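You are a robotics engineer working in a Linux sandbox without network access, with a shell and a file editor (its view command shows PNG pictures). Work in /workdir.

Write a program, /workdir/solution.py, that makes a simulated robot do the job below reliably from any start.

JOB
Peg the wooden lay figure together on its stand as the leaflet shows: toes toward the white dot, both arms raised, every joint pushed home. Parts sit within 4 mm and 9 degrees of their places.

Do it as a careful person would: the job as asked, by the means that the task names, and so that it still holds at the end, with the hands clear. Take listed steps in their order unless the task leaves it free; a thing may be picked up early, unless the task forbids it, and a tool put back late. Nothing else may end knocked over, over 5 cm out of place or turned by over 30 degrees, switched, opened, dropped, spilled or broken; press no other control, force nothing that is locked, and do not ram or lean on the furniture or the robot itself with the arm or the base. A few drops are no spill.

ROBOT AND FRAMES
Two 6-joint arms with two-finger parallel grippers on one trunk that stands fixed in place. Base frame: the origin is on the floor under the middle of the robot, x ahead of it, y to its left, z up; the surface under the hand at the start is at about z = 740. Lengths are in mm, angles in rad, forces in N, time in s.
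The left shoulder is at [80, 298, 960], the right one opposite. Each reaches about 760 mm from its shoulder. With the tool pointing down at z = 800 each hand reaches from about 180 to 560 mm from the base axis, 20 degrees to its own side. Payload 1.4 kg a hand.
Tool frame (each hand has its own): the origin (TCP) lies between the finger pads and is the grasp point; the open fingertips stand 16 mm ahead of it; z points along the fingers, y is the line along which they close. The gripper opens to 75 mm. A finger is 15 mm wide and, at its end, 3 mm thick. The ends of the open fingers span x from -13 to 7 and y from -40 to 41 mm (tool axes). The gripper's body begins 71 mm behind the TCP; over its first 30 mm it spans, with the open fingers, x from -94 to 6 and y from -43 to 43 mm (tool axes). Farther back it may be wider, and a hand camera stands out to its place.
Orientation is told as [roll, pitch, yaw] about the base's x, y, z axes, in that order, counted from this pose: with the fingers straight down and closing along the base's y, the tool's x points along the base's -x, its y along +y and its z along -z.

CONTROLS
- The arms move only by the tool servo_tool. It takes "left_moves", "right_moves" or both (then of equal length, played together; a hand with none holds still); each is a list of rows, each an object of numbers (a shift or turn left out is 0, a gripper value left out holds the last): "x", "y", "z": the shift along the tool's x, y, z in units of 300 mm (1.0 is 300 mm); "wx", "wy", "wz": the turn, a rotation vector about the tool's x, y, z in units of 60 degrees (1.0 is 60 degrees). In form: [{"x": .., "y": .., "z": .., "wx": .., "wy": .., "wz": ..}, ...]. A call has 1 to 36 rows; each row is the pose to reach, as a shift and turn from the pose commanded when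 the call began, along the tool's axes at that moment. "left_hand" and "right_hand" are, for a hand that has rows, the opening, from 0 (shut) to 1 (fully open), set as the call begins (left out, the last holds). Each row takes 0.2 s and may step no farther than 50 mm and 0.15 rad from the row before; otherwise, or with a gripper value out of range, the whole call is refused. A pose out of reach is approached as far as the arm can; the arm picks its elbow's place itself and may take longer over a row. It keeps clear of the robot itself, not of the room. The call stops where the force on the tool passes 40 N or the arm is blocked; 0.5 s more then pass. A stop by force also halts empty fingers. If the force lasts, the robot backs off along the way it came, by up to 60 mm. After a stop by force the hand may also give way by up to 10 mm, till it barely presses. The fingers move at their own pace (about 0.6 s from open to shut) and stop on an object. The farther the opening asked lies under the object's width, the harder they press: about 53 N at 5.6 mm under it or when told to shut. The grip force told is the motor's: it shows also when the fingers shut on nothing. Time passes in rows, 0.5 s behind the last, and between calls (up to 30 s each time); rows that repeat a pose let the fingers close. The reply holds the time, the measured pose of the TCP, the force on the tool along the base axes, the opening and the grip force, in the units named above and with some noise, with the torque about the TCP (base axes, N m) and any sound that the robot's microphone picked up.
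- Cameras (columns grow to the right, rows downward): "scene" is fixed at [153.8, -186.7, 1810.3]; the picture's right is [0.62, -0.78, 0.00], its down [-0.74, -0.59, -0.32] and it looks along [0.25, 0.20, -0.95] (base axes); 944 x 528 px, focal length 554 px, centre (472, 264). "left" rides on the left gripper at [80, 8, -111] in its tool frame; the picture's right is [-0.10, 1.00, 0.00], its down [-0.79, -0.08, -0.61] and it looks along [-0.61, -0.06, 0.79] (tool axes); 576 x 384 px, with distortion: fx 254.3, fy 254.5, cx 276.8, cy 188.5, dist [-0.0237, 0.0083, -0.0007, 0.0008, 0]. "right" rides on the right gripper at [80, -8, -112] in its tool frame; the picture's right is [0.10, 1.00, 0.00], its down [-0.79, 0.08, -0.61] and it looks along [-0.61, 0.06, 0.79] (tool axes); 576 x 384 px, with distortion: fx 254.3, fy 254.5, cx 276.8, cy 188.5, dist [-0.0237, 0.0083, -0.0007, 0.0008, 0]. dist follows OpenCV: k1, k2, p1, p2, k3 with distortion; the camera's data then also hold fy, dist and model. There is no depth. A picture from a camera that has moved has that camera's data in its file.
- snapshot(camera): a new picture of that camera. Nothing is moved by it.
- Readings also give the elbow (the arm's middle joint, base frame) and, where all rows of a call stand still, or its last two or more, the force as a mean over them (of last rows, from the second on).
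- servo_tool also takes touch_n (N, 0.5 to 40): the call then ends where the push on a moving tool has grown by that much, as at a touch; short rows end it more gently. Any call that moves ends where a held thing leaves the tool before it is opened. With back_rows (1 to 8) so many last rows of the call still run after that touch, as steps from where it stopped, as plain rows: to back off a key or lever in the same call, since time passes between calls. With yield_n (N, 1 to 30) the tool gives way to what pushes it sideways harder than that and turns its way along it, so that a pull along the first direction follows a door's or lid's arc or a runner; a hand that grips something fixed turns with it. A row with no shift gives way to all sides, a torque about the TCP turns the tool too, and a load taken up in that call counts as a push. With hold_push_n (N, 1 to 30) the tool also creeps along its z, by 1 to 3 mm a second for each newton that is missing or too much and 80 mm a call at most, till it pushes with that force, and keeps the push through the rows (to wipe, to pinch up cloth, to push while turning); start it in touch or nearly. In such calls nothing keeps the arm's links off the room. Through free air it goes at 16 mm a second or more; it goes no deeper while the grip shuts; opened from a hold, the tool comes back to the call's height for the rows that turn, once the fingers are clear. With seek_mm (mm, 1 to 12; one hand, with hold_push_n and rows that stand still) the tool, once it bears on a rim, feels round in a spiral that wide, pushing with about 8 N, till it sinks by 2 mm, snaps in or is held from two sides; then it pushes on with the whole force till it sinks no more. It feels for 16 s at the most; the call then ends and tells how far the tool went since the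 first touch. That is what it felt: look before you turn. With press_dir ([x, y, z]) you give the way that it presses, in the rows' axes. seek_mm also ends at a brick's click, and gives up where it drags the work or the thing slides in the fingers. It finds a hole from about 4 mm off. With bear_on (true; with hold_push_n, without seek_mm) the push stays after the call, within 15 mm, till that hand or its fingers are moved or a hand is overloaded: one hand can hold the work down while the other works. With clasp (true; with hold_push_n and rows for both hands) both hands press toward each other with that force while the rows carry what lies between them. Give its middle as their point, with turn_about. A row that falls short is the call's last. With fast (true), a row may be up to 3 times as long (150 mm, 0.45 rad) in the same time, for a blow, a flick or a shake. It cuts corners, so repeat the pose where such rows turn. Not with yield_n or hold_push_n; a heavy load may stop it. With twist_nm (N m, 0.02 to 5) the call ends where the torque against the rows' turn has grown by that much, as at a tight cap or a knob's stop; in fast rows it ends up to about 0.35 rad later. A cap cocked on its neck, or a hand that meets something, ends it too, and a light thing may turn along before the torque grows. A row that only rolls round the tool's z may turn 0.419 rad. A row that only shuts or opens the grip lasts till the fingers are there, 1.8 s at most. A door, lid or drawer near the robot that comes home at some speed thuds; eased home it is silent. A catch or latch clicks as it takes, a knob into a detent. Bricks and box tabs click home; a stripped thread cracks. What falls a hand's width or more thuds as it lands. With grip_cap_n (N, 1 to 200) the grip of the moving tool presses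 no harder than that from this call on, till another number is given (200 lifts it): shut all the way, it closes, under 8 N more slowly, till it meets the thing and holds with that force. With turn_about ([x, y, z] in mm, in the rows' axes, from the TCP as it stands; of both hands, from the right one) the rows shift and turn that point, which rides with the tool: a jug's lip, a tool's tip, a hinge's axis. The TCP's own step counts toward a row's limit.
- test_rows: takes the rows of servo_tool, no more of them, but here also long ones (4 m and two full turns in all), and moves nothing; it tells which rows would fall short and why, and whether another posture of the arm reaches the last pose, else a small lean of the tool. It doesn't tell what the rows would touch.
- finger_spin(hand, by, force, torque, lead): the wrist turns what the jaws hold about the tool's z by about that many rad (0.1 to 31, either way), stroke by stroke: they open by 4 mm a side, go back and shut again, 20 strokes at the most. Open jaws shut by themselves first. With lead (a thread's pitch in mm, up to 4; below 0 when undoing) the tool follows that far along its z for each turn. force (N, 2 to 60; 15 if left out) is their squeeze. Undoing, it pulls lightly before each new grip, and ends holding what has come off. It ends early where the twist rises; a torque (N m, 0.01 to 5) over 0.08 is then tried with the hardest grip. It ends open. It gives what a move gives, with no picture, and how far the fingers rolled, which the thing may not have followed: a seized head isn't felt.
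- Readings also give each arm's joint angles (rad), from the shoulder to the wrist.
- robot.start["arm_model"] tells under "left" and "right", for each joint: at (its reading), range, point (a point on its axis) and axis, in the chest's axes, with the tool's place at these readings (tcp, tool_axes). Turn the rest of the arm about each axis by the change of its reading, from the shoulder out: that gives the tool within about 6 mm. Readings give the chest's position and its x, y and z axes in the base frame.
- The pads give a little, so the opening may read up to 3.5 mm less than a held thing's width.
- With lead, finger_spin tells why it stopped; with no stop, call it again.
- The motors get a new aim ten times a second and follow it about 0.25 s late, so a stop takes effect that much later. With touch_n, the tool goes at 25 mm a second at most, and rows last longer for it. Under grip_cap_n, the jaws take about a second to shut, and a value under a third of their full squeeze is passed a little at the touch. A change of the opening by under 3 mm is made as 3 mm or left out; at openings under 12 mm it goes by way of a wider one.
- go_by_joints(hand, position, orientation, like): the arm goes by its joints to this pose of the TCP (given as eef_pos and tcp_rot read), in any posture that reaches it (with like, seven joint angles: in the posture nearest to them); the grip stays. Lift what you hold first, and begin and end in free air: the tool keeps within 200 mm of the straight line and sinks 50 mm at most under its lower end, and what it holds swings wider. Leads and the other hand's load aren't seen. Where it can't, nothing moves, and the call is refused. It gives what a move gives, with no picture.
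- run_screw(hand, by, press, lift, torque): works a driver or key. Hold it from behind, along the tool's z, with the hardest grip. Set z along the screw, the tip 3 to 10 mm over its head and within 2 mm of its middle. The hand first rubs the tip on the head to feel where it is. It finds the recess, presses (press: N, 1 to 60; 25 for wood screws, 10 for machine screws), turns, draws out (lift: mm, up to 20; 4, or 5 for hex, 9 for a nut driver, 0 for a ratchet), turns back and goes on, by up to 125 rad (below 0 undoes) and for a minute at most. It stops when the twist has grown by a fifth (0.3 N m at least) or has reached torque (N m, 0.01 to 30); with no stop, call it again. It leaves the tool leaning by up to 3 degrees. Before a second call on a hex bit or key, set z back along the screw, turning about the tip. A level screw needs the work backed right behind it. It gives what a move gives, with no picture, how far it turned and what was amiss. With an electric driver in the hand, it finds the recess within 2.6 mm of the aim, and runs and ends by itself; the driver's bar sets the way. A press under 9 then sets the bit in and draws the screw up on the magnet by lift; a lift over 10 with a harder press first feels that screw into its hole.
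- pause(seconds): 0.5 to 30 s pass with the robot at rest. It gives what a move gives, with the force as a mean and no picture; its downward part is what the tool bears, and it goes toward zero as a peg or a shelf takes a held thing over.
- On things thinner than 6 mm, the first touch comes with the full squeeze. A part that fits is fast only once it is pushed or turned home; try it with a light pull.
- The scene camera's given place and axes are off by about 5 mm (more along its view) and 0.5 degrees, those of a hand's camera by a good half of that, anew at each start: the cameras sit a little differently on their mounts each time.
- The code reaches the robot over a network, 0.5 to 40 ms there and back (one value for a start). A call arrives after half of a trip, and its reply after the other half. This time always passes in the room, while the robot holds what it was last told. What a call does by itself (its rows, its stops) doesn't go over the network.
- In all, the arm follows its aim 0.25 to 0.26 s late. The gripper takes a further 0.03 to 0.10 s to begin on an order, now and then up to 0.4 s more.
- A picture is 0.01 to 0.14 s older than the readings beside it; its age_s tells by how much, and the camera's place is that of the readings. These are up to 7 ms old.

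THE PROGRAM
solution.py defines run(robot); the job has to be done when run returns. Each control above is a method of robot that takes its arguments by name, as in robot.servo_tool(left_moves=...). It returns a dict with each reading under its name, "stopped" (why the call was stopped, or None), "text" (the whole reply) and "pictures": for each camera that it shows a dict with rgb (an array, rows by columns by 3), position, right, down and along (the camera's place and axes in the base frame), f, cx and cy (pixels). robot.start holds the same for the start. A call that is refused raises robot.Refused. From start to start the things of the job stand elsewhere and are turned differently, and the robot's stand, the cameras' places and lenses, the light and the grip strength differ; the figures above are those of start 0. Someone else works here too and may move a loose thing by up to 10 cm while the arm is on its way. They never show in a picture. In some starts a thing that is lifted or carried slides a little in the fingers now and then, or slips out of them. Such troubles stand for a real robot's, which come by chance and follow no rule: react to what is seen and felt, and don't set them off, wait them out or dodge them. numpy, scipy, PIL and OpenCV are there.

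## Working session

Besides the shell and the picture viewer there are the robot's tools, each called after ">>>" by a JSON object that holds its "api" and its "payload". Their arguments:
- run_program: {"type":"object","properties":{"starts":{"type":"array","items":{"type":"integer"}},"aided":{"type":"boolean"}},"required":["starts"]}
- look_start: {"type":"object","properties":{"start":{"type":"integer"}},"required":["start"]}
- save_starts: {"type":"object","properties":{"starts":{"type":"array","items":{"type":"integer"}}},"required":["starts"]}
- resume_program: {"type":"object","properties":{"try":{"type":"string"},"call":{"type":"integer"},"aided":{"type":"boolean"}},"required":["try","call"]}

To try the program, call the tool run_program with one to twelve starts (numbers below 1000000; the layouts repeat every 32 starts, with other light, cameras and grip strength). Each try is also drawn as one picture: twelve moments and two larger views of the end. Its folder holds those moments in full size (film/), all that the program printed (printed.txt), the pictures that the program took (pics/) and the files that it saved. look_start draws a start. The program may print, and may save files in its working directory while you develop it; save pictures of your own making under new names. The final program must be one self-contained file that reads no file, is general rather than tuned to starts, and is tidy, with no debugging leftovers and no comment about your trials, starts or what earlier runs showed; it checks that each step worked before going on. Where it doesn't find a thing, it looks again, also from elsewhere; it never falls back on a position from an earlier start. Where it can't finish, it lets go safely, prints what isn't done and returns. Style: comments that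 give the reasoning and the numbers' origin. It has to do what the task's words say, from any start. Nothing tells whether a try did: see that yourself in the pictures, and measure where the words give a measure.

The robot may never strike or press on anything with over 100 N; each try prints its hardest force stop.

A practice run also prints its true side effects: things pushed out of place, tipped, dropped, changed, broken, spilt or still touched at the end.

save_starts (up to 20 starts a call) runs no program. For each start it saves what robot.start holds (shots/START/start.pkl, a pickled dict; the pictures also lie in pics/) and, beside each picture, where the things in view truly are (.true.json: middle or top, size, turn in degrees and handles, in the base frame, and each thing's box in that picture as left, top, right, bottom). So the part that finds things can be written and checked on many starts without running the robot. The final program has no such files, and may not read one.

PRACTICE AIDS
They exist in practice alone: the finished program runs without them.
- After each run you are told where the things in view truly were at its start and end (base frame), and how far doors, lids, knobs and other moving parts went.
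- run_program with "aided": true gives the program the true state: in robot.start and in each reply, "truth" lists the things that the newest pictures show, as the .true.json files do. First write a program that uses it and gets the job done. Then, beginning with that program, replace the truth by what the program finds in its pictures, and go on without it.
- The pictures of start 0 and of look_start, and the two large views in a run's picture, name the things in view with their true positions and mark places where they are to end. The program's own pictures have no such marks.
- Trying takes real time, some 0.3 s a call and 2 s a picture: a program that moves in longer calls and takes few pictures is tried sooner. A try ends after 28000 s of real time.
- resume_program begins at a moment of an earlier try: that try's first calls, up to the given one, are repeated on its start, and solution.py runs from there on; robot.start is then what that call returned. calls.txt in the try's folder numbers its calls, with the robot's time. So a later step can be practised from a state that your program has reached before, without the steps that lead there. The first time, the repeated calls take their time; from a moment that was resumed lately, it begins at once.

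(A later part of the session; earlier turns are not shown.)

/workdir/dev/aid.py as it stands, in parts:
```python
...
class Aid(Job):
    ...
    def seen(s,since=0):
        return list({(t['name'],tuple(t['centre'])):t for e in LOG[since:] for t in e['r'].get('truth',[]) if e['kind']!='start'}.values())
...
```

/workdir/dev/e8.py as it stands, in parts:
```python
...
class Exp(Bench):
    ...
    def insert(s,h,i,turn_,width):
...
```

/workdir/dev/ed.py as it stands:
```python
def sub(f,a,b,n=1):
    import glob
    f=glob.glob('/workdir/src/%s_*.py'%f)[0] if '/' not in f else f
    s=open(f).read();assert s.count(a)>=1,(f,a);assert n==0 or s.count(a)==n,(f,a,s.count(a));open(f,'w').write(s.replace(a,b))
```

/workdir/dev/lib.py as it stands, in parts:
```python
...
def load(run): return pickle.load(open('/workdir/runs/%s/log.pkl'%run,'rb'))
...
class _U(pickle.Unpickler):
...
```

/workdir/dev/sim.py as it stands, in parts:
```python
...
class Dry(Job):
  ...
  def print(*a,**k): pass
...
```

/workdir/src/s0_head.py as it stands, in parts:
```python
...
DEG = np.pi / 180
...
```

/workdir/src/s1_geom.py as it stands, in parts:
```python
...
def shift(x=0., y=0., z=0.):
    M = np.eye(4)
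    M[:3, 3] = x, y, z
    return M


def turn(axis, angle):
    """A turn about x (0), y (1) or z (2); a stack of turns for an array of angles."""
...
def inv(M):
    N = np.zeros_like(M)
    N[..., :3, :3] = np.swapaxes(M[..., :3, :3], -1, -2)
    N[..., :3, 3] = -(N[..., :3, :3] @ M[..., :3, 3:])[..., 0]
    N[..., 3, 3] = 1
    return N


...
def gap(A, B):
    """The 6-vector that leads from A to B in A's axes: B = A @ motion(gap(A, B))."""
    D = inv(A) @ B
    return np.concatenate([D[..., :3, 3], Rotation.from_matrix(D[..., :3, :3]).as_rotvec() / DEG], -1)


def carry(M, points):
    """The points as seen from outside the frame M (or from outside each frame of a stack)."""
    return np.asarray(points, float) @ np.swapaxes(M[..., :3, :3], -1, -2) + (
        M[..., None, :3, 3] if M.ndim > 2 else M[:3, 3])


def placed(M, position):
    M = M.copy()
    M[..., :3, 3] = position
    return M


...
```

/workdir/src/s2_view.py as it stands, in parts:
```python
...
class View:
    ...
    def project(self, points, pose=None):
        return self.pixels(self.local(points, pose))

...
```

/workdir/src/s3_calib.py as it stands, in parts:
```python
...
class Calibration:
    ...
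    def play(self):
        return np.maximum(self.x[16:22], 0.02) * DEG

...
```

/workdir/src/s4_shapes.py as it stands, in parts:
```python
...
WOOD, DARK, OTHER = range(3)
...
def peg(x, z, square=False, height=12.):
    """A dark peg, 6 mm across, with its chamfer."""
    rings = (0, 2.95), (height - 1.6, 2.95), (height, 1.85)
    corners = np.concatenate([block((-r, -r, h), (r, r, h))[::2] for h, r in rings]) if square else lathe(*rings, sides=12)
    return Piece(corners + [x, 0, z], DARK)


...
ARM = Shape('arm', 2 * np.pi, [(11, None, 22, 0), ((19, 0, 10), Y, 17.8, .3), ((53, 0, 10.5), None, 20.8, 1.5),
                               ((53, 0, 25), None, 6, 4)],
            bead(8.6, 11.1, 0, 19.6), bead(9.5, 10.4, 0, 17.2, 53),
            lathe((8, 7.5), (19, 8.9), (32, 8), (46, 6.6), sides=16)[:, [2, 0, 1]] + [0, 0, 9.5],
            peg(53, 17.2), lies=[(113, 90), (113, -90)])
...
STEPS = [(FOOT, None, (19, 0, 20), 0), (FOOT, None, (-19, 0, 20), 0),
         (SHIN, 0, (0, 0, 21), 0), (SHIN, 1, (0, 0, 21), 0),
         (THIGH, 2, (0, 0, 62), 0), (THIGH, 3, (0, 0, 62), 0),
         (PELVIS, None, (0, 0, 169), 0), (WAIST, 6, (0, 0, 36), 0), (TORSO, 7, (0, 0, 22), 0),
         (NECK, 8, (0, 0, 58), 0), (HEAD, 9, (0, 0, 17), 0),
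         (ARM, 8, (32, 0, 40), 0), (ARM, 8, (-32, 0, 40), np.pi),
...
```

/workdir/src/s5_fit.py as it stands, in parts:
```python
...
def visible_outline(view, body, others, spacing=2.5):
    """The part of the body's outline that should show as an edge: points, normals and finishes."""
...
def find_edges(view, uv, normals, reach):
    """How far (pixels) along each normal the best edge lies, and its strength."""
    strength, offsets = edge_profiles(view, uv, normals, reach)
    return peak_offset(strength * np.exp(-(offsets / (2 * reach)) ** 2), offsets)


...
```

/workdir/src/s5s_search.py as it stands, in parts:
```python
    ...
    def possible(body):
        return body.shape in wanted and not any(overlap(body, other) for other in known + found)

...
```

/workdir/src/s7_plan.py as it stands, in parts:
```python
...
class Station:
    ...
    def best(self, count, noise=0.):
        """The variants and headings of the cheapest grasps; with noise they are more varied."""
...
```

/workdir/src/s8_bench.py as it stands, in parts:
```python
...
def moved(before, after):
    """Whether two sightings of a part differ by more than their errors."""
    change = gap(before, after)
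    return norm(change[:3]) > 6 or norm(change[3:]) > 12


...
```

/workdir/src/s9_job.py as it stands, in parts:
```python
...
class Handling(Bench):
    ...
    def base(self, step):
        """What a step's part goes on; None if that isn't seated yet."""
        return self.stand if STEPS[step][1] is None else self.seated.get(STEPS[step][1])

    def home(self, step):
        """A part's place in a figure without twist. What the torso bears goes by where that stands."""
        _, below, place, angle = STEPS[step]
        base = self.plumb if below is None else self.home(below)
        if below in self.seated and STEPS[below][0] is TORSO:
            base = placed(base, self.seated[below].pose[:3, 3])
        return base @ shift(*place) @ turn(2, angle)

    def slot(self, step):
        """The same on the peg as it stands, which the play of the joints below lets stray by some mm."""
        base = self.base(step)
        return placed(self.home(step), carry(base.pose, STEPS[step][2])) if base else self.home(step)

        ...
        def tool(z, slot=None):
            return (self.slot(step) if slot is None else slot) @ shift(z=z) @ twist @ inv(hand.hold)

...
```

```bash
cd /workdir; cat > dev/t21.py <<'EOF'
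from lib import *
from lib import _U
def pegs(body,views,others):
    hit=[]
    for view in views:
        pts,nor,fin=visible_outline(view,body,others)
        k=fin==DARK
        if k.sum()<1: continue
        uv=view.project(carry(body.pose,pts[k]))
        miss,st=find_edges(view,uv,nor[k],1.5)
        hit+=list((st>4)&(abs(miss)<.8))
    return sum(hit),len(hit)
R=collections.defaultdict(list)
for f in sorted(glob.glob('/tmp/g/032_start*/[sh]*.pkl')):
    D=_U(open(f,'rb')).load();p=D['part'];v=D['view'];v.cache={}
    if p is None: continue
    h,n=pegs(p,[v],D['others'])
    R[p.shape.name,f.split('/')[-1][0]].append('%s:%d/%d(%.2f,t%d)'%(f[-12:-10]+f[-8:-4],h,n,p.support,p.tilt/DEG) if p.shape is ARM or h<.6*n else '%d/%d'%(h,n))
for k in sorted(R): print(k,' '.join(R[k]))
EOF
cd dev; timeout 500 python3 t21.py; cat aid.py | head -120
```

```text
('arm', 'h') 400548:10/10(0.90,t1) 400571:4/4(0.95,t0) 400642:1/19(0.67,t5) 400656:2/21(0.63,t19) 400659:3/19(0.70,t1) 400687:0/15(0.79,t3) 400689:0/17(0.82,t2) 400702:3/19(0.52,t1) 400714:3/7(0.76,t49) 400777:2/14(0.69,t2) 400792:7/14(0.71,t38) 400795:7/14(0.73,t0)
('arm', 's') 400541:16/16(0.92,t0) 400543:18/18(0.89,t0) 400565:16/17(0.96,t1) 400567:17/17(0.94,t0) 400590:2/17(0.64,t2) 400592:4/19(0.60,t2) 400621:4/15(0.58,t11) 400623:5/15(0.50,t12) 400635:4/13(0.73,t2) 400637:4/18(0.70,t3) 400651:3/8(0.90,t22) 400664:1/12(0.74,t7) 400680:2/10(0.83,t8) 400682:0/16(0.81,t4) 400694:0/10(0.78,t1) 400696:1/16(0.54,t1) 400698:7/17(0.56,t1) 400732:2/16(0.60,t2) 400734:0/18(0.57,t1) 400751:3/14(0.73,t6) 400753:6/18(0.60,t6) 400771:1/12(0.79,t2) 400773:1/14(0.73,t3) 400786:6/11(0.76,t38) 400800:0/11(0.77,t4) 400816:2/16(0.74,t3) 400818:3/17(0.68,t5) 400835:2/15(0.71,t3) 400837:6/18(0.68,t2) 400855:1/17(0.64,t3) 400857:5/19(0.71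,t4)
('foot', 'h') 4/4 3/5 12/15 13/16 1/1 0/0 1/1 0/0 14/14 12/14 3/3 13/14 14/14 5/5 2/2 3/3 20/20 18/20 3/3 1/1
('foot', 's') 17/17 19/19 340095:3/16(0.06,t0) 17/17 18/18 0/0 8/9 9/9 14/14 9/9 18/18 19/19 8/11 10/12 14/14 16/16 16/19 9/9 13/13 9/9 16/17 19/19 9/9 11/13 10/10 16/17 19/19 17/17 19/19 17/17 18/19 14/15 18/18 15/15 17/17 19/19 17/17 18/18
('forearm', 'h') 19/19 19/19
('forearm', 's') 15/17 19/19 17/17
('head', 'h') 0/0
('head', 's') 0/0 0/0
('neck', 'h') 19/19
('neck', 's') 16/16 19/19
('pelvis', 'h') 390350:12/21(0.62,t2) 16/18 19/22 18/18 20/20
('pelvis', 's') 15/17 16/19 12/12 15/16 12/12 17/17 19/19 14/17 20/20
('shin', 'h') 18/18 18/18 10/10 18/18 18/18 18/18
('shin', 's') 15/17 19/19 16/17 18/19 16/16 16/16 17/17 19/19 16/16 19/19 16/17 19/19
('thigh', 'h') 6/6 9/9 5/5 4/4 6/6 12/12
('thigh', 's') 16/16 19/19 17/17 20/20 16/16 19/19 16/16 16/16 17/17 17/17 16/17 19/19
('torso', 'h') 32/42 36/46 0/0 400396:12/22(0.63,t33) 400427:13/25(0.63,t57) 33/49
('torso', 's') 38/38 30/40 45/55 53/63 4/6 19/30 34/45 400423:15/39(0.71,t54) 47/57 52/64
('waist ball', 'h') 4/4 3/3 5/5
('waist ball', 's') 18/18 18/20 15/18 18/18 16/16 11/13
import traceback,resource
def deg(x): return round(float(x)/DEG)
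_follow=Hand.follow
def follow(s,rows,*a,**k):
    _follow(s,rows,*a,**k);s.track=(s.cal.tool(s.joints)[:3,3]-s.cal.tool(rows[-1])[:3,3])
Hand.follow=follow
def nm(t): return t['name'][7:]
class Aid(Job):
    origin=None;step=None
    def seen(s,since=0):
        return list({(t['name'],tuple(t['centre'])):t for e in LOG[since:] for t in e['r'].get('truth',[]) if e['kind']!='start'}.values())
    def at(s): return 'call %d t %.0f'%(s.robot.n,next((e['r']['clock'] for e in LOG[::-1] if e['r'].get('clock') is not None),0))
    def show(s,r=100,c=(0,0),since=-2,only=None):
        if s.origin is not None: say('   truth',*['%s(%d %d %d y%d t%d)'%(nm(t)[:4],*np.round(np.array(t['centre'])-s.origin),t['yaw'],t['tilt']) for t in sorted(s.seen(since),key=lambda t:t['centre'][2]) if nm(t) in BYNAME and norm((np.array(t['centre'])-s.origin)[:2]-c[:2])<r and (only is None or nm(t) in only)])
    def get_bearings(s):
        if RESUME: return
        Job.get_bearings(s);T=s.seen();b=[t for t in T if t['name']=='figure stand']
        if T: s.origin=np.array([*b[0]['centre'][:2],751.]) if b else np.r_[np.median([min((np.array(t['centre'])-b.centre for t in T if nm(t)==b.shape.name),key=lambda d:norm(d[:2]+s.hands[0].from_base[:2,3])) for b in s.loose if any(nm(t)==b.shape.name for t in T)],0)[:2].round(),751]
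        say('origin',s.origin,len(s.loose),'stand',gap(turn(2,-np.pi/2),s.stand.pose),'%.2f'%s.stand.support,s.at())
    def take_stock(s,views):
        old=list(s.loose);m=[x.name for x in s.missing];n0=len(LOG);Job.take_stock(s,views);new=[b for b in s.loose if b not in old]
        say('STOCK',len(views),'views; wanted',m if len(m)<6 else len(m),'lost',[b.shape.name for b in old if b not in s.loose],'found',len(new),*['%s(%d %d t%d s%.2f)'%(b.shape.name[:4],*b.centre[:2],deg(b.tilt),b.support) for b in new if len(m)<6 or b.support<.8 or b.tilt>.1],s.at())
        if len(m)<6: s.show(2000,since=n0-3,only=m)
    def pick(s,part,leg):
        G=leg.grasp;say('PICK',part.shape.name,leg.hand.name,part.centre.round(),'pitch',deg(np.arctan2(-G[2,0],-G[2,2])),'w %.0f/%.0f'%(leg.width,leg.opening)+' ROUGH'*bool(leg.rough),'cost %.1f'%leg.cost,s.at());p0=part.pose
        s.step=None
        try: r=Job.pick(s,part,leg)
        finally: flush('p%04d'%s.robot.n)
        if r: say('   width',leg.hand.width,'hold',gap(inv(leg.grasp),leg.hand.hold).round(1),'%.2f'%part.support)
        else: say('   not taken',gap(p0,part.pose).round(1),'%.2f'%part.support,part.points)
        if r and DROP and DROP(s,part): s.doom=leg.hand
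        return r
    def sight_part(s,hand,part,learn):
        p0=part.pose;Job.sight_part(s,hand,part,learn);say('   sight',gap(p0,part.pose).round(1),'drift',gap(np.eye(4),hand.drift).round(1),'%.2f'%part.support,part.points);tile(s.view,part.centre,[part],'g%d'%s.robot.n)
        if not learn: s.show(25,part.centre)
    def look(s,*a,**k):
        s.view=Job.look(s,*a,**k);return s.view
    def measure_hold(s,h,*a):
        p=h.hold;Job.measure_hold(s,h,*a);say('   hold change',gap(p,h.hold).round(1),'%.2f'%h.held.support);s.show(30,h.held.centre);tile(s.view,h.held.centre,[h.held],'h%d'%s.robot.n)
    def put_down(s,h,pose):
        say('   put down at',pose[:3,3].round(),s.at())
        try: Job.put_down(s,h,pose)
        finally: flush('d%04d'%s.robot.n)
    def lay_aside(s,h): say('LAY');Job.lay_aside(s,h)
    def hand_over(s,leg):
        say('   hand over; pitch',deg(np.arccos(-leg.relay.grasp[2,2])),s.at());s.step=None
        try: Job.hand_over(s,leg)
        finally: flush('o%04d'%s.robot.n)
        h=leg.relay.hand;say('   width',h.width,leg.relay.width,'hold',gap(inv(leg.relay.grasp),h.hold).round(1),'%.2f'%h.held.support)
    def seat(s,h,step,pose):
        s.step=step;s.twist=turn(2,gap(s.slot(step),pose)[5]*DEG);say('   SEAT',step,s.at())
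        try: Job.seat(s,h,step,pose)
        finally: s.show(120);flush('s%04d_%02d'%(s.robot.n,step));s.step=None
    def observe(s,part,spread,arrived=(),earlier=()):
        if s.step is None:
            p0=part.pose;views=Job.observe(s,part,spread,arrived,earlier);say('     o',gap(p0,part.pose).round(1),'%.2f'%part.support)
            for v in views.values(): tile(v,part.centre,[part],'%d'%s.robot.n)
            return views
        par=s.seated.get(STEPS[s.step][1],s.stand);p0=par.pose;views=Job.observe(s,part,spread,arrived,earlier);h=[x for x in s.hands if x.held is part];sl=s.slot(s.step)
        T=[np.array(t['centre'])-s.origin-part.centre for t in s.seen(-2) if nm(t)==part.shape.name] if s.origin is not None else []
        say('     e',gap(sl,part.pose@inv(s.twist) if h else part.pose).round(1),'%.2f'%part.support,'par',gap(p0,par.pose).round(1),'%.2f'%par.support,*(('F',h[0].force.round(),'tell',[round(s.telling(v,part,sl[:3,3]+12*UP)) for v in (views[h[0]],views[h[0].other])]) if h else ()),'2nd' if earlier else '','true-est',(min(T,key=norm)@sl[:3,:3]).round() if T else '')
        for v in views.values(): tile(v,sl[:3,3]+[0,0,10],[part]+[b for b in s.figure if b is not part],'%d'%s.robot.n)
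        return views
    def review(s):
        old=dict(s.seated);Job.review(s)
        say('AUDIT',s.at(),'unseated',[k for k in old if k not in s.seated],'loose',len(s.loose),*['%d:%s s%.2f'%(k,gap(s.slot(k),b.pose).round(1),b.support) for k,b in sorted(old.items()) if b.support<.65 or norm(gap(s.slot(k),b.pose)[:3])>1.5 or norm(gap(s.slot(k),b.pose)[3:])>4]);s.show(120,since=-4)
    def recover(s,t):
        say('TROUBLE',t,s.at(),*[h.pose[:3,3].round() for h in s.hands]);Job.recover(s,t)
    def advance(s):
        if len(s.seated)>=LAST: raise Done
        s.n=s.robot.n;s.view=None;dump(s,'call%04d.pkl'%s.n);Job.advance(s)
    doom=None
    def travel(s,hand,joints,opening=None):
        if s.doom is hand and hand.held:
            s.doom=None;q=hand.joints;f=RNG.uniform(.1,1);P=subdivide(s.space(hand).route(q,joints,hand.width,hand.load,10),10,.05);hand.follow(s.space(hand).paced(P[[0,int(f*(len(P)-1))]],hand.width,hand.load));say('FORCED DROP',hand.pose[:3,3].round());hand.set_opening(hand.width+8);s.robot.pause(seconds=1);hand.set_opening(0);raise Slipped('forced')
        return Job.travel(s,hand,joints,opening)
    def verdict(s):
        if s.origin is None: return
        n0=len(LOG)
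        for c in ('scene','left','right'): s.robot.snapshot(camera=c)
        T={(nm(t),tuple(t['centre'])):t for e in LOG[-16:] for t in e['r'].get('truth',[]) if nm(t) in BYNAME}.values();J=copy.copy(s);J.seated={};J.stand=Body(STAND,turn(2,-np.pi/2));bad=[];worst=np.zeros(2)
        for k,st in enumerate(STEPS):
            c=Body(st[0],J.slot(k)).centre;t=min((t for t in T if nm(t)==st[0].name),key=lambda t:norm(np.array(t['centre'])-s.origin-c),default=None)
            if t is None: bad.append('%d unseen'%k);continue
            d=np.array(t['centre'])-s.origin-c;yaw=wrap(t['yaw']*DEG-np.arctan2(J.slot(k)[1,0],J.slot(k)[0,0]),st[0].period)/DEG if st[0].period else 0
            worst=np.maximum(worst,[norm(d),max(abs(yaw),t['tilt'])])
            if norm(d)>3 or abs(yaw)>4 or t['tilt']>3: bad.append('%s%d %s y%.0f t%d'%(st[0].name,k,d.round(),yaw,t['tilt']))
        say('END verdict',worst.round(1),bad)
class Done(Exception): pass
RESUME=None;LAST=99;DROP=None;RNG=np.random.default_rng()
def run(robot):
    robot=Rec(robot)
    if RESUME: s=undump(RESUME,robot);robot.n=s.n;robot.last=robot.start;l,r=s.hands;l.other,r.other=r,l;[s.__dict__.setdefault(k,v) for k,v in dict(plumb=turn(2,-np.pi/2),unfound=0,tries=collections.Counter()).items()]
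    else: s=Aid(robot)
    try:
        try: s.assemble()
        except Trouble as e: say('TROUBLE giving up',e)
        if len(s.seated)==17: s.verdict()
        s.finish()
    except Done: pass
    except Exception:
        say(traceback.format_exc());print('crash')
    say('END',len(s.seated),s.at(),'cpu %.0f'%time.process_time(),'MB',resource.getrusage(0).ru_maxrss//1024);save()
```

```bash
cd /workdir; cp -r src dev/src_old7; cat > /tmp/e1.py <<'EOF'
import sys;sys.path.insert(0,'/workdir/dev')
from ed import sub
sub('s4','''        self.support = self.points = 0

    @property
    def centre''','''        self.support, self.points, self.peg = 0, 0, 1

    @property
    def there(self):
        """Whether the last fit has found it. An arm that has rolled over only differs by its peg."""
        return self.support > THERE and self.peg > 0.4

    @property
    def centre''')
sub('s4','''ROUGH = 24.
''','''ROUGH = 24.
# The share of an outline that lies on edges is 0.6 to 0.95 for a part that is there, else under 0.4.
THERE = 0.5
''')
sub('s5s','''# The share of an outline that lies on edges is 0.6 to 0.95 for a part that is there, else under 0.4.
THERE = 0.5
''','')
sub('s5_','''    Each body gets its support (the share of its visible outline that lies on an edge) and the number
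    of points that this rests on."""''','''    Each body gets its support (the share of its visible outline that lies on an edge), the number
    of points that this rests on, and the same share for its pegs alone."""''')
sub('s5_','hits = [[np.zeros(0, bool)] for _ in bodies]','hits = [[np.zeros((0, 2), bool)] for _ in bodies]')
sub('s5_','''            points, normals, _ = visible_outline(view, body, list(bodies) + list(others))''','''            points, normals, finish = visible_outline(view, body, list(bodies) + list(others))''')
sub('s5_','hits[i].append((strength > 4) & (abs(miss) < 0.8))','hits[i].append(np.c_[(strength > 4) & (abs(miss) < 0.8), finish == DARK])')
sub('s5_','''        found = np.concatenate(hits[i])
        body.support, body.points = found.sum() / (len(found) + 5), len(found)
''','''        found, dark = np.concatenate(hits[i]).T
        body.support, body.points = found.sum() / (len(found) + 5), len(found)
        body.peg = (found[dark].sum() + 3) / (dark.sum() + 3)
''')
sub('s5s','if best.support > enough and possible(best):','if best.support > enough and best.peg > 0.5 and possible(best):')
sub('s5s','return (body.support - body.doubt - 0.4) * np.sqrt(body.points)','return (body.support - body.doubt - 0.3 * max(0.5 - body.peg, 0) - 0.4) * np.sqrt(body.points)')
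sub('s8','if seen.points > 50 and (seen.support < THERE or moved(part.pose, seen.pose)):','if seen.points > 50 and (not seen.there or moved(part.pose, seen.pose)):')
sub('s9_','''        if part.support > THERE and moved(before, part.pose):''','''        if part.there and moved(before, part.pose):''')
sub('s9_','''        if part.support <= THERE:
            hand.failed''','''        if not part.there:
            hand.failed''')
sub('s9_','''        if part.support > THERE and any(abs(rest''','''        if part.there and any(abs(rest''')
sub('s9_','''        def tool(z, slot=None):
            return (self.slot(step) if slot is None else slot) @ shift(z=z) @ twist @ inv(hand.hold)

        def error():
            return gap(self.slot(step), part.pose @ inv(twist))
''','''        def tool(z, slot=None):
            return (self.mouth(step) if slot is None else slot) @ shift(z=z) @ twist @ inv(hand.hold)

        def error():
            return gap(self.mouth(step), part.pose @ inv(twist))
''')
sub('s9_','''    def sight_part(self''','''    def mouth(self, step):
        """Where a part goes onto its peg: a shoulder's square peg is turned with the torso, which has play."""
        below = STEPS[step][1]
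        twisted = gap(self.home(below), self.base(step).pose)[5] if STEPS[step][0] is ARM else 0
        return self.slot(step) @ turn(2, (twisted - np.clip(twisted, -2, 2)) * DEG)

    def sight_part(self''')
sub('s9_','goal = placed(slot, np.r_[self.home(step)[:2, 3], slot[2, 3]])','goal = placed(self.home(step), np.r_[self.home(step)[:2, 3], slot[2, 3]])')
sub('s9_','''                slot = self.slot(step)
                if thread''','''                slot = self.mouth(step)
                if thread''')
EOF
python3 /tmp/e1.py; cat dev/ed.py; cat dev/mk.sh; cat src/s0_head.py; awk 'length>120{print FILENAME": "FNR": "length}' src/*.py | wc -l; awk 'length>125{print FILENAME": "FNR": "length}' src/*.py; python3 -m pyflakes --version; python3 -m pycodestyle --version
```

```text
def sub(f,a,b,n=1):
    import glob
    f=glob.glob('/workdir/src/%s_*.py'%f)[0] if '/' not in f else f
    s=open(f).read();assert s.count(a)>=1,(f,a);assert n==0 or s.count(a)==n,(f,a,s.count(a));open(f,'w').write(s.replace(a,b))
#!/bin/bash
cd /workdir; (echo "import os;os.environ['OMP_NUM_THREADS']='1';os.environ['OPENBLAS_NUM_THREADS']='1'"; cat src/s*.py; for f in "$@"; do cat dev/$f.py; echo; done) > solution.py
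mkdir -p /tmp/imp; cd /tmp/imp; python3 -c "exec(compile(open('/workdir/solution.py').read(),'solution.py','exec')); print('import ok')"
"""Pegs the wooden lay figure together on its stand.

Lengths are in mm and angles in rad unless a name or comment says otherwise. All places are kept in
the board frame: its origin lies on the mat under the stand's rod, z is up, and the white dot lies
toward -x. The board carries 17 small pins, which serve as the calibration target for both arms.
"""
import collections
import contextlib
import copy
import functools
import itertools

import cv2
import numpy as np
from scipy.linalg import block_diag
from scipy.spatial import ConvexHull, cKDTree
from scipy.spatial.distance import cdist
from scipy.spatial.transform import Rotation

cv2.setNumThreads(1)
DEG = np.pi / 180
UP = np.array([0., 0., 1.])


class Trouble(Exception):
    """A step did not work; the message says what was seen or felt."""


class NoWay(Trouble):
    """No free way or posture was found; nothing has moved."""


class NotFound(Trouble):
    """A part shows nowhere on the table."""


class Slipped(Trouble):
    """A part has left the fingers."""


25
src/s5s_search.py: 193: 128
src/s5s_search.py: 213: 130
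src/s6_hand.py: 396: 126
src/s7_plan.py: 54: 128
src/s7_plan.py: 101: 129
src/s7_plan.py: 105: 131
src/s7_plan.py: 145: 131
src/s7_plan.py: 218: 129
src/s7_plan.py: 313: 127
src/s9_job.py: 60: 127
src/s9_job.py: 61: 126
src/s9_job.py: 195: 126
src/s9z_run.py: 46: 128
src/s9z_run.py: 104: 126
src/s9z_run.py: 126: 126
src/s9z_run.py: 129: 126Traceback (most recent call last):
  File "/tmp/e1.py", line 23, in <module>
    sub('s5_','''    Each body gets its support (the share of its visible outline that lies on an edge) and the number
    ~~~^^^^^^^^^^^^^^^^^^^^^^^^^^^^^^^^^^^^^^^^^^^^^^^^^^^^^^^^^^^^^^^^^^^^^^^^^^^^^^^^^^^^^^^^^^^^^^^^^^^^^^^^^^^^^^^
        of points that this rests on."""''','''    Each body gets its support (the share of its visible outline that lies on an edge), the number
        ^^^^^^^^^^^^^^^^^^^^^^^^^^^^^^^^^^^^^^^^^^^^^^^^^^^^^^^^^^^^^^^^^^^^^^^^^^^^^^^^^^^^^^^^^^^^^^^^^^^^^^^^^^^^^^^^^^^^^^^^^^^^^^^^^^^^^^^^^
        of points that this rests on, and the same share for its pegs alone."""''')
        ^^^^^^^^^^^^^^^^^^^^^^^^^^^^^^^^^^^^^^^^^^^^^^^^^^^^^^^^^^^^^^^^^^^^^^^^^^^
  File "/workdir/dev/ed.py", line 3, in sub
    f=glob.glob('/workdir/src/%s_*.py'%f)[0] if '/' not in f else f
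      ~~~~~~~~~~~~~~~~~~~~~~~~~~~~~~~~~~~^^^
IndexError: list index out of range
python3.13: No module named pyflakes
python3.13: No module named pycodestyle
```

```bash
cd /workdir; cat src/s6_hand.py
```

```text
# ---------------------------------------------------------------------------------------------
# The arms: their bulk, and moving them despite soft, sticky joints
# ---------------------------------------------------------------------------------------------

def ball_row(a, b, radius, count):
    return np.c_[np.linspace(a, b, count), np.full(count, radius)]


def ball_gap(a, a_radii, b, b_radii):
    """The least distance between two sets of balls, or between the sets of two stacks."""
    square = (a ** 2).sum(-1)[..., None] + (b ** 2).sum(-1)[..., None, :] - 2 * a @ np.swapaxes(b, -1, -2)
    return (np.sqrt(np.maximum(square, 0)) - a_radii[:, None] - b_radii).min((-2, -1))


# A finger is a wedge. By its z in the tool frame: how far it reaches toward -x, and its thickness.
WEDGE_Z = (-50, -42, -31, -22, -11, 0, 10, 16)
WEDGE_X = (-94, -66, -52, -44, -34, -24, -15, -8)
WEDGE_THICK = (23.5, 21, 16, 12.5, 8.2, 5.7, 3.8, 3)
# Balls (x, y, z, radius) that cover the links, by joint frame, as seen with the other hand's camera.
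LINK_BALLS = {0: np.array([(0, 0, -50, 46)]),
              1: ball_row((0, 0, 0), (0, 0, 264), 46, 6),
              2: ball_row((-50, 0, 40), (-60, 0, 245), 42, 6),
              3: np.array([(0, 0, 35, 42), (-48, 0, 68, 44), (-78, 0, 68, 44)]),
              6: np.r_[ball_row((-45, 0, -100), (-45, 0, -185), 32, 4), [(-85, 0, -93, 20)],
                       ball_row((-5, 0, -120), (65, 0, -120), 12, 5)]}
CAMERA_BALL = np.array([84, 8, -119, 17])
# So many of these balls make the shoulder and upper arm, and so many the arm as far as the wrist.
UPPER_ARM, TO_WRIST = 7, 16
# The plate that both arms stand on, in the base frame, with 10 mm to spare.
TRUNK_LOW, TRUNK_HIGH = np.array([-200, -445, 790]), np.array([178, 445, 880])

# The stand's disc and the ring of blocks that hold it: radius and height.
STAND_TIERS = ((65, 20), (84, 8))
# A run-up that takes each joint through its play and moves the tool by a few mm.
RUN_UP = np.array([.4, .25, .25, .5, .6, .8]) * DEG
# Shoulder and elbow have this much more friction when they lift the outstretched arm.
LIFTING = np.array([0, .3, .3, 0, 0, 0]) * DEG
SIDEWAYS = np.array([True, False, False, False, True, True])
# N m per rad, as measured by pressing on the mat. The wrist is by far the softest.
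STIFFNESS = np.array([380., 400., 330., 12., 12., 12.])
# Roughly how much room each joint sweeps as it turns, and the range of postures that detours go through.
SWEEP = np.array([2, 2, 1.5, 1, 1, .7])
EASY_POSTURES = np.array([(-1.2, -.5, .7, -1., -1.3, -1.9), (1.2, 1.3, 2.3, 1.4, 1.3, 1.9)])


def jaw_distance(p, opening, solid=False):
    """The distance of points, in the tool frame, from the fingers and the gripper's front; with
    solid, the room between the fingers counts as theirs."""
    x, z, out = p[..., 0], p[..., 2], abs(p[..., 1]) - opening / 2
    beyond = np.stack([np.maximum(x - 6.5, 0.75 * (np.interp(z, WEDGE_Z, WEDGE_X) - x)),
                       np.maximum(-out - 99 * solid, 0.94 * (out - np.interp(z, WEDGE_Z, WEDGE_THICK))),
                       np.maximum(z - 16.5, -60 - z)], -1)
    finger = norm(np.maximum(beyond, 0)) + np.minimum(beyond.max(-1), 0)
    wide = max(45, opening / 2 + 24)
    return np.minimum(finger, box_distance(p, np.array([-96, -wide, -86]), np.array([7, wide, -49])))


@functools.lru_cache(64)
def jaw_points(opening, across=2):
    """Points along the edges of the fingers and the gripper's front; with more across, on the faces too."""
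    half, wide = opening / 2, max(45, opening / 2 + 24)
    points = [(x, s * (half + y), z) for z, back, thick in zip(WEDGE_Z, WEDGE_X, WEDGE_THICK)
              for x in np.linspace(6.5, back, across) for y in (0, thick) for s in (1, -1) if y or z > -20]
    return np.array(points + list(itertools.product((-96, -45, 7), (-wide, 0, wide), (-49, -86))), float)


@functools.cache
def jaw_shape(opening, whole):
    """The gripper as it hides things in pictures: its fingers and front, or the whole of it."""
    points = jaw_points(opening)
    pieces = [points[(points[:, 1] * s > 0) & (points[:, 2] > -45)] for s in (1, -1)]
    pieces.append(points[points[:, 2] < -45])
    if whole:
        pieces += [block((-80, -34, -215), (-10, 34, -86)), block((-10, -25, -138), (102, 25, -100))]
    return Shape('gripper', 0, [], *[Piece(corners, OTHER) for corners in pieces])


def subdivide(path, step, swing):
    """The joint path with points between, at most step mm and swing rad apart at the tool."""
    path = np.asarray(path)
    out = [path[:1]]
    for a, b in zip(path[:-1], path[1:]):
        tools = forward(np.linspace(a, b, 9))
        moves = gap(tools[:-1], tools[1:])
        size = max(8 * norm(moves[:, :3]).max() / step, 8 * norm(moves[:, 3:]).max() * DEG / swing,
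                   abs(b - a).max() / (1.3 * swing))
        out.append(np.linspace(a, b, int(np.ceil(max(size, 1))) + 1)[1:])
    return np.concatenate(out)


class Hand:
    """One arm. It is moved by true joint angles, which become rows for the robot's own kinematics."""

    def __init__(self, robot, name):
        self.robot, self.name, self.side = robot, name, SIDE[name]
        self.cal = Calibration(self.side)
        first_joint = robot.start['arm_model'][name]['point'][0]
        self.base = shift(*np.round(robot.start['chest position']) + [first_joint[0], first_joint[1], 0])
        self.command = self.told_pose(robot.start)
        self.reading = np.r_[backward(inv(self.base) @ self.command), np.zeros(6)]
        # How far each joint stops short of its command, going down and going up; learnt while moving.
        self.friction = np.tile(np.array([.2, .25, .25, .6, .55, .6]) * DEG, (2, 1))
        self.other, self.astray, self.lens = None, False, View(robot.start['pictures'][name])
        # The part in the fingers, its pose in the tool frame, and whether it is only roughly pinched.
        self.held, self.hold, self.rough = None, None, False
        # What pictures have shown the calibration to miss in this posture, in the tool frame.
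        self.drift = np.eye(4)
        # The tool pose that the hand is making for, and those at which something has gone wrong.
        self.aim, self.failed = None, []
        self.note(robot.start)

    def told_pose(self, reply):
        M = shift(*reply[self.name + '_eef_pos'])
        M[:3, :3] = Rotation.from_euler('xyz', reply[self.name + '_tcp_rot']).as_matrix() @ np.diag([-1, 1, -1])
        return M

    def leaned(self, reading, q):
        """The reading after the motors have gone to q: they cross their play before the links follow."""
        return np.r_[q, np.clip(reading[6:] + (q - reading[:6]) / self.cal.play, -1, 1)]

    def note(self, reply):
        a, s = reply[self.name + '_joint angles'], -self.side
        q = np.array([s * a[0], a[1], a[3], a[4], s * (a[5] - np.pi / 2), s * a[6]])
        by_pose = backward(inv(self.base) @ self.told_pose(reply))
        self.reading = self.leaned(self.reading, (q + by_pose) / 2 if abs(q - by_pose).max() < 0.005 else q)
        self.angles = list(a)
        self.width = reply[self.name + '_grip_width']
        self.squeeze = reply[self.name + '_finger_force']
        self.force = np.array(reply[self.name + '_force'], float)

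    @property
    def joints(self):
        return self.cal.joints(self.reading)

    @property
    def pose(self):
        return self.cal.tool(self.joints) @ self.drift

    @property
    def load(self):
        """The held part as balls in the tool frame."""
        return np.zeros((0, 4)) if self.held is None else moved_balls(self.hold, self.held.shape.balls)

    @property
    def empty(self):
        return self.width < 2 or self.squeeze < 2

    @property
    def from_base(self):
        return self.cal.root @ inv(self.base)

    def look(self, picture=None):
        """A new picture, placed by the calibration. Its camera data are the finest reading there is."""
        view = View(picture or self.robot.snapshot(camera=self.name)['pictures'][self.name])
        self.reading = self.leaned(self.reading, backward(inv(self.base) @ view.told @ inv(nominal_mount(self.side))))
        view.hand, view.reading, view.opening = self, self.reading, self.width
        self.cal.place(view)
        return view

    def adopt(self, view):
        """Takes the pose of the newest picture for the true one."""
        self.drift = inv(self.cal.tool(self.joints)) @ view.pose @ inv(self.cal.mount)

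    def note_hold(self):
        """Notes how the held part lies in the fingers. The waist ball's outline tells too little of
        its turn, but the pads have set its square peg parallel to them."""
        self.hold = inv(self.pose) @ self.held.pose
        if self.held.shape is WAIST and self.width < 8:
            self.hold = self.hold @ turn(2, wrap(np.arctan2(self.hold[1, 1], self.hold[1, 0]), np.pi / 2))
            self.held.pose = self.pose @ self.hold

    def balls(self, joints):
        frames = link_frames(joints)
        balls = [(frames[k], b) for k, b in LINK_BALLS.items()] + [(frames[6], CAMERA_BALL[None] * [1, self.side, 1, 1])]
        return (np.concatenate([carry(self.cal.root @ F, b[:, :3]) for F, b in balls], -2),
                np.concatenate([b[:, 3] for _, b in balls]))

    def bulk(self, joints=None):
        """The whole arm and its load as balls, for the other arm to keep away from."""
        joints = self.joints if joints is None else joints
        centres, radii = self.balls(joints)
        jaws = jaw_points(self.width)
        at_tool = np.r_[np.c_[jaws, np.full(len(jaws), 8.)], self.load]
        return np.r_[np.c_[centres, radii], moved_balls(self.cal.tool(joints), at_tool)]

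    def skid(self, point):
        """How far (mm) a point of the tool slips sideways for each mm that an obstacle holds it up."""
        J = self.cal.root[:3, :3] @ jacobian(self.joints, carry(inv(self.cal.root), point))[:3]
        give = J / STIFFNESS @ J[2]
        return give[:2] / give[2]

    def send(self, commands, opening=None, **options):
        """Plays motor angles, one set to a row; returns the last reply."""
        if opening is not None:
            options[self.name + '_hand'] = float(np.clip(opening / 75, 0, 1))
        commands = subdivide(np.r_[backward(inv(self.base) @ self.command)[None], commands], 48, 0.145)[1:]
        poses = self.base @ forward(commands)
        for first in range(0, len(poses), 36):
            batch = poses[first:first + 36]
            rows = [dict(zip(('x', 'y', 'z', 'wx', 'wy', 'wz'), map(float, v)))
                    for v in gap(self.command, batch) / [300, 300, 300, 60, 60, 60]]
            reply = self.robot.servo_tool(**{self.name + '_moves': rows}, **options)
            self.command = batch[-1]
            # A stop of one arm sets the command of both to where they are.
            for hand in (self, self.other) if 'pose is now the measured' in reply['text'] else ():
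                hand.command = hand.told_pose(reply)
            if 'out of reach' in reply['text'] and not reply['stopped']:
                self.command, self.astray = self.told_pose(reply), True
                reply['stopped'] = 'out of reach'
            if reply['stopped']:
                break
        return reply

    def anchor(self):
        """Rows count from the commanded pose, which is not told after a row fell short. This sets it."""
        self.astray = False
        angles = Rotation.from_matrix(self.command[:3, :3] @ np.diag([-1, 1, -1])).as_euler('xyz')
        try:
            self.note(self.robot.go_by_joints(hand=self.name, position=self.command[:3, 3].tolist(),
                                              orientation=angles.tolist(), like=self.angles))
        except self.robot.Refused:
            self.astray = True

    def plan_motors(self, path):
        """For each step of a path: the command that overcomes friction and play, and the reading to come."""
        reading, joints, commands = self.reading, self.joints, []
        for goal, bend in zip(path, self.cal.bend(path)):
            way = np.clip((goal - joints) / (0.04 * DEG), -1, 1)
            lean = reading[6:] + abs(way) * (np.sign(way) - reading[6:])
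            reading, joints = np.r_[goal - bend + self.cal.play * lean, lean], goal
            commands.append(reading[:6] + way * np.where(way > 0, self.friction[1], self.friction[0]))
        return np.array(commands), reading, way

    def follow(self, rows, opening=None, learn=0.2):
        """Goes through true joint angles, one set to a row, and comes to rest at the last."""
        commands, expected, way = self.plan_motors(rows)
        reply = self.send(np.r_[commands, commands[-1:]], opening)
        if not reply['stopped']:
            self.reading = expected
        self.note(reply)
        if self.held and reply['stopped']:
            # The fingers take a moment to shut on nothing.
            self.note(self.robot.pause(seconds=1.5))
        if self.held and self.empty:
            raise Slipped(f'the {self.held.shape.name} has left the {self.name} hand')
        if reply['stopped']:
            raise Trouble(f'the {self.name} arm {reply["stopped"]}')
        short = (expected[:6] - self.reading[:6]) * way
        if abs(short).max() < DEG:
            self.friction += learn * short * np.array([way < -0.9, way > 0.9])

    def line(self, goal, spacing, share=1.):
        """The joint path along the straight line to a tool pose, of which a share has to be in reach."""
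        start = self.pose
        way = gap(start, goal)
        count = int(np.ceil(max(norm(way[:3]) / spacing, norm(way[3:]) / 4, 1)))
        path = self.cal.solve(start @ motion(way * np.linspace(0, 1, count + 1)[1:, None]) @ inv(self.drift))
        path = path[np.minimum.accumulate(slack(path)) > -0.03]
        if len(path) < share * count:
            raise NoWay(f'the {self.name} arm does not reach')
        return path

    def move(self, goal, spacing=12., share=1.):
        self.follow(self.line(goal, spacing, share))

    def creep(self, goal, way):
        """A short move in free air that ends with each joint going the given way. Play and friction
        then act alike each time, so what a picture has told of the arm's error goes on holding."""
        joints = self.line(goal, np.inf)[-1]
        for _ in range(3):
            self.follow(joints - np.outer([1, 1, 0.4, 0], way * RUN_UP + (way > 0) * LIFTING), learn=0.4)
            miss = self.pose[:3, 3] - goal[:3, 3]
            if norm(miss[:2]) < 0.8 and abs(miss[2]) < 2.5:
                break

    def slide(self, goal, spacing=2.5):
        """A slow move along a peg. The joints that set the tool sideways don't turn back across
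        their play for the sake of a fraction of a millimetre."""
        path, joints = self.line(goal, spacing), self.joints
        held_back = SIDEWAYS & ((path[-1] - joints) * self.reading[6:] < 0) & (abs(path[-1] - joints) < RUN_UP / 2)
        self.follow(np.where(held_back, joints, path), learn=0)

    def set_opening(self, opening, squeeze=200):
        """Moves the fingers alone: a row that stands still lasts until they are there. A squeeze (N)
        of 200 is as hard as they can."""
        still = np.tile(backward(inv(self.base) @ self.command), (1 if squeeze == 200 else 8, 1))
        self.note(self.send(still, opening, grip_cap_n=squeeze))


class Space:
    """What one arm has to keep clear of: balls, the table, the mat, the leaflet and the trunk."""

    def __init__(self, hand, balls, leaflet):
        self.hand, self.balls = hand, balls
        # Whether the fingers have to stay over the mat as well.
        self.fenced = False
        self.boxes = [(np.eye(4), np.array([-900, -900, -100]), np.array([900, 900, TABLE_Z])),
                      (np.eye(4), np.r_[MAT_LOW, -100], np.r_[MAT_HIGH, 0]),
                      (inv(hand.from_base), TRUNK_LOW, TRUNK_HIGH),
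                      leaflet]

    def clearance(self, joints, opening, load=None, solid=True, walls=True):
        """The least distance (mm) for each posture. The load is balls in the tool frame.

        The calibration is poorer away from the fingers, so the links count as 4 mm nearer."""
        hand = self.hand
        least = np.empty(len(joints))
        for first in range(0, len(joints), 400):
            some = joints[first:first + 400]
            tools = hand.cal.tool(some)
            centres, radii = hand.balls(some)
            radii = radii + 4
            if load is not None:
                centres, radii = np.concatenate([centres, carry(tools, load[:, :3])], 1), np.r_[radii, load[:, 3]]
            # The upper arm stands on the trunk, so it is left out of what has to clear the walls.
            jaws = jaw_points(opening)
            points = np.concatenate([centres[:, UPPER_ARM:], carry(tools, jaws)], 1)
            sizes = np.r_[radii[UPPER_ARM:], np.zeros(len(jaws))]
            found = [np.full(len(some), 100.)]
            if self.fenced:
                found.append(-off_mat(tools[:, :3, 3]) / 2)
            if walls:
                # The hand against its own upper arm: no calibration comes in, so it needs less of a margin.
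                hand_on = slice(TO_WRIST - UPPER_ARM, None)
                found.append(ball_gap(points[:, hand_on], sizes[hand_on], centres[:, :UPPER_ARM], radii[:UPPER_ARM]) + 14)
                found += [(box_distance(carry(M, points), low, high) - sizes).min(1) for M, low, high in self.boxes]
                found += [(np.maximum(norm(points[..., :2]) - radius, points[..., 2] - top) - sizes).min(1)
                          for radius, top in STAND_TIERS]
            near = cKDTree(points.reshape(-1, 3)[::2]).query(self.balls[:, :3])[0] - self.balls[:, 3]
            balls = self.balls[(near < 110) | (self.balls[:, 2] > 150)]
            if len(balls):
                found.append((jaw_distance(carry(inv(tools), balls[:, :3]), opening, solid) - balls[:, 3]).min(1))
                found.append(ball_gap(centres, radii, balls[:, :3], balls[:, 3]))
            least[first:first + 400] = np.min(found, 0)
        return least

    def free(self, path, opening, load, margin):
        """Whether a joint path keeps the margin; near its ends it may be as tight as they are."""
        path = subdivide(path, 7, 0.04)
        if self.clearance(path[3::6], opening, load).min(initial=0) < -15:
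            return False
        room = self.clearance(path, opening, load)
        steps = np.arange(len(path))
        allowed = np.minimum(margin, np.minimum(room[0] - 0.7 + 0.8 * steps, room[-1] - 0.7 + 0.8 * steps[::-1]))
        return (room >= allowed).all()

    def route(self, start, goal, opening, load, margin):
        """A joint path between two postures: straight if that is free, else the shortest detour found."""
        if self.free([start, goal], opening, load, margin):
            return np.array([start, goal])
        cal, random = self.hand.cal, np.random.default_rng(0)

        def retreats(joints):
            """Postures near an end: higher up, drawn back along the fingers, and so on."""
            tool = cal.tool(joints)
            moves = np.r_[[UP * d for d in (40, 90, 150)], [-tool[:3, 2] * d for d in (50, 110)],
                          random.normal(0, 50, (30, 3)) + 30 * UP - 40 * tool[:3, 2]]
            options = cal.solve(placed(np.tile(tool, (len(moves), 1, 1)), tool[:3, 3] + moves))
            options = options[slack(options) > 0.03]
            options = (q for q in options[self.clearance(options, opening, load) > margin + 4]
                       if self.free([joints, q], opening, load, margin))
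            return [joints] + list(itertools.islice(options, 7))

        folded = [None] + [np.array([q1, -0.2, 1.9, 0.9, 0, (start[5] + goal[5]) / 2])
                           for q1 in ((start[0] + goal[0]) / 2, start[0], goal[0], 0.3 * self.hand.side)]
        paths = [np.array([q for q in (start, a, via, b, goal) if q is not None])
                 for a, via, b in itertools.product(retreats(start), folded, retreats(goal))]
        paths.sort(key=lambda path: norm(np.diff(path, axis=0) * SWEEP).sum())
        for path in paths[1:]:
            path = path[np.r_[True, abs(np.diff(path, axis=0)).max(1) > 0]]
            if self.clearance((path[1:] + path[:-1]) / 2, opening, load).min() > 0 and \
                    self.free(path, opening, load, margin):
                return path
        return None

    def wander(self, start, goal, opening, load, margin):
        """For a way out of a pocket: grows a tree of free postures from each end until the two meet."""
        random = np.random.default_rng(0)
        trees = [[(self.clearance(q[None], opening, load)[0], [q])] for q in (start, goal)]
        for k in range(160):
            ends = [np.array([path[-1] for _, path in tree]) for tree in trees]
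            tree, nodes = trees[k % 2], ends[k % 2]
            aims = np.r_[random.uniform(*EASY_POSTURES, (10, 6)), random.choice(ends[1 - k % 2], 5),
                         random.choice(nodes, 15) + random.normal(0, .3, (15, 6))]
            near = cdist(aims * SWEEP, nodes * SWEEP).argmin(1)
            steps = 0.3 * unit((aims - nodes[near]) * SWEEP) / SWEEP
            ways = nodes[near, None] + steps[:, None] * np.linspace(0, 1, 9)[1:, None]
            rooms = self.clearance(ways.reshape(-1, 6), opening, load).reshape(len(ways), -1)
            for (room, path), q, along in zip([tree[i] for i in near], ways[:, -1], rooms):
                if along.min() > min(margin, room - 0.5) and slack(q) > 0.03 and norm(link_frames(q)[5][:2, 3]) > 130:
                    tree.append((along[-1], path + [q]))
            i, j = np.unravel_index(cdist(*[q * SWEEP for q in ends]).argmin(), [len(q) for q in ends])
            if self.free([ends[0][i], ends[1][j]], opening, load, margin):
                rest, path = trees[0][i][1][1:] + trees[1][j][1][::-1], [start]
                while rest:
                    n = next((n for n in range(len(rest))[:0:-1] if self.free([path[-1], rest[n]], opening, load, margin)), 0)
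                    path, rest = path + [rest[n]], rest[n + 1:]
        return None

    def paced(self, path, opening, load):
        """Rows along a route. The arm trails its rows and so cuts corners: it goes slowly where there
        is little room, and each corner gets a row of its own."""
        rows = []
        for leg in zip(path[:-1], path[1:]):
            fine = subdivide(leg, 4, 0.0125)
            pace = np.clip(self.clearance(fine, opening, load) / 4.5, 3, 10)
            times = np.r_[0, np.cumsum(1 / pace[1:])]
            shares = np.interp(np.linspace(0, times[-1], int(times[-1]) + 2)[1:], times, np.linspace(0, 1, len(fine)))
            rows += list(leg[0] + np.outer(np.r_[shares, 1], leg[1] - leg[0]))
        return np.array(rows[:-1])
```

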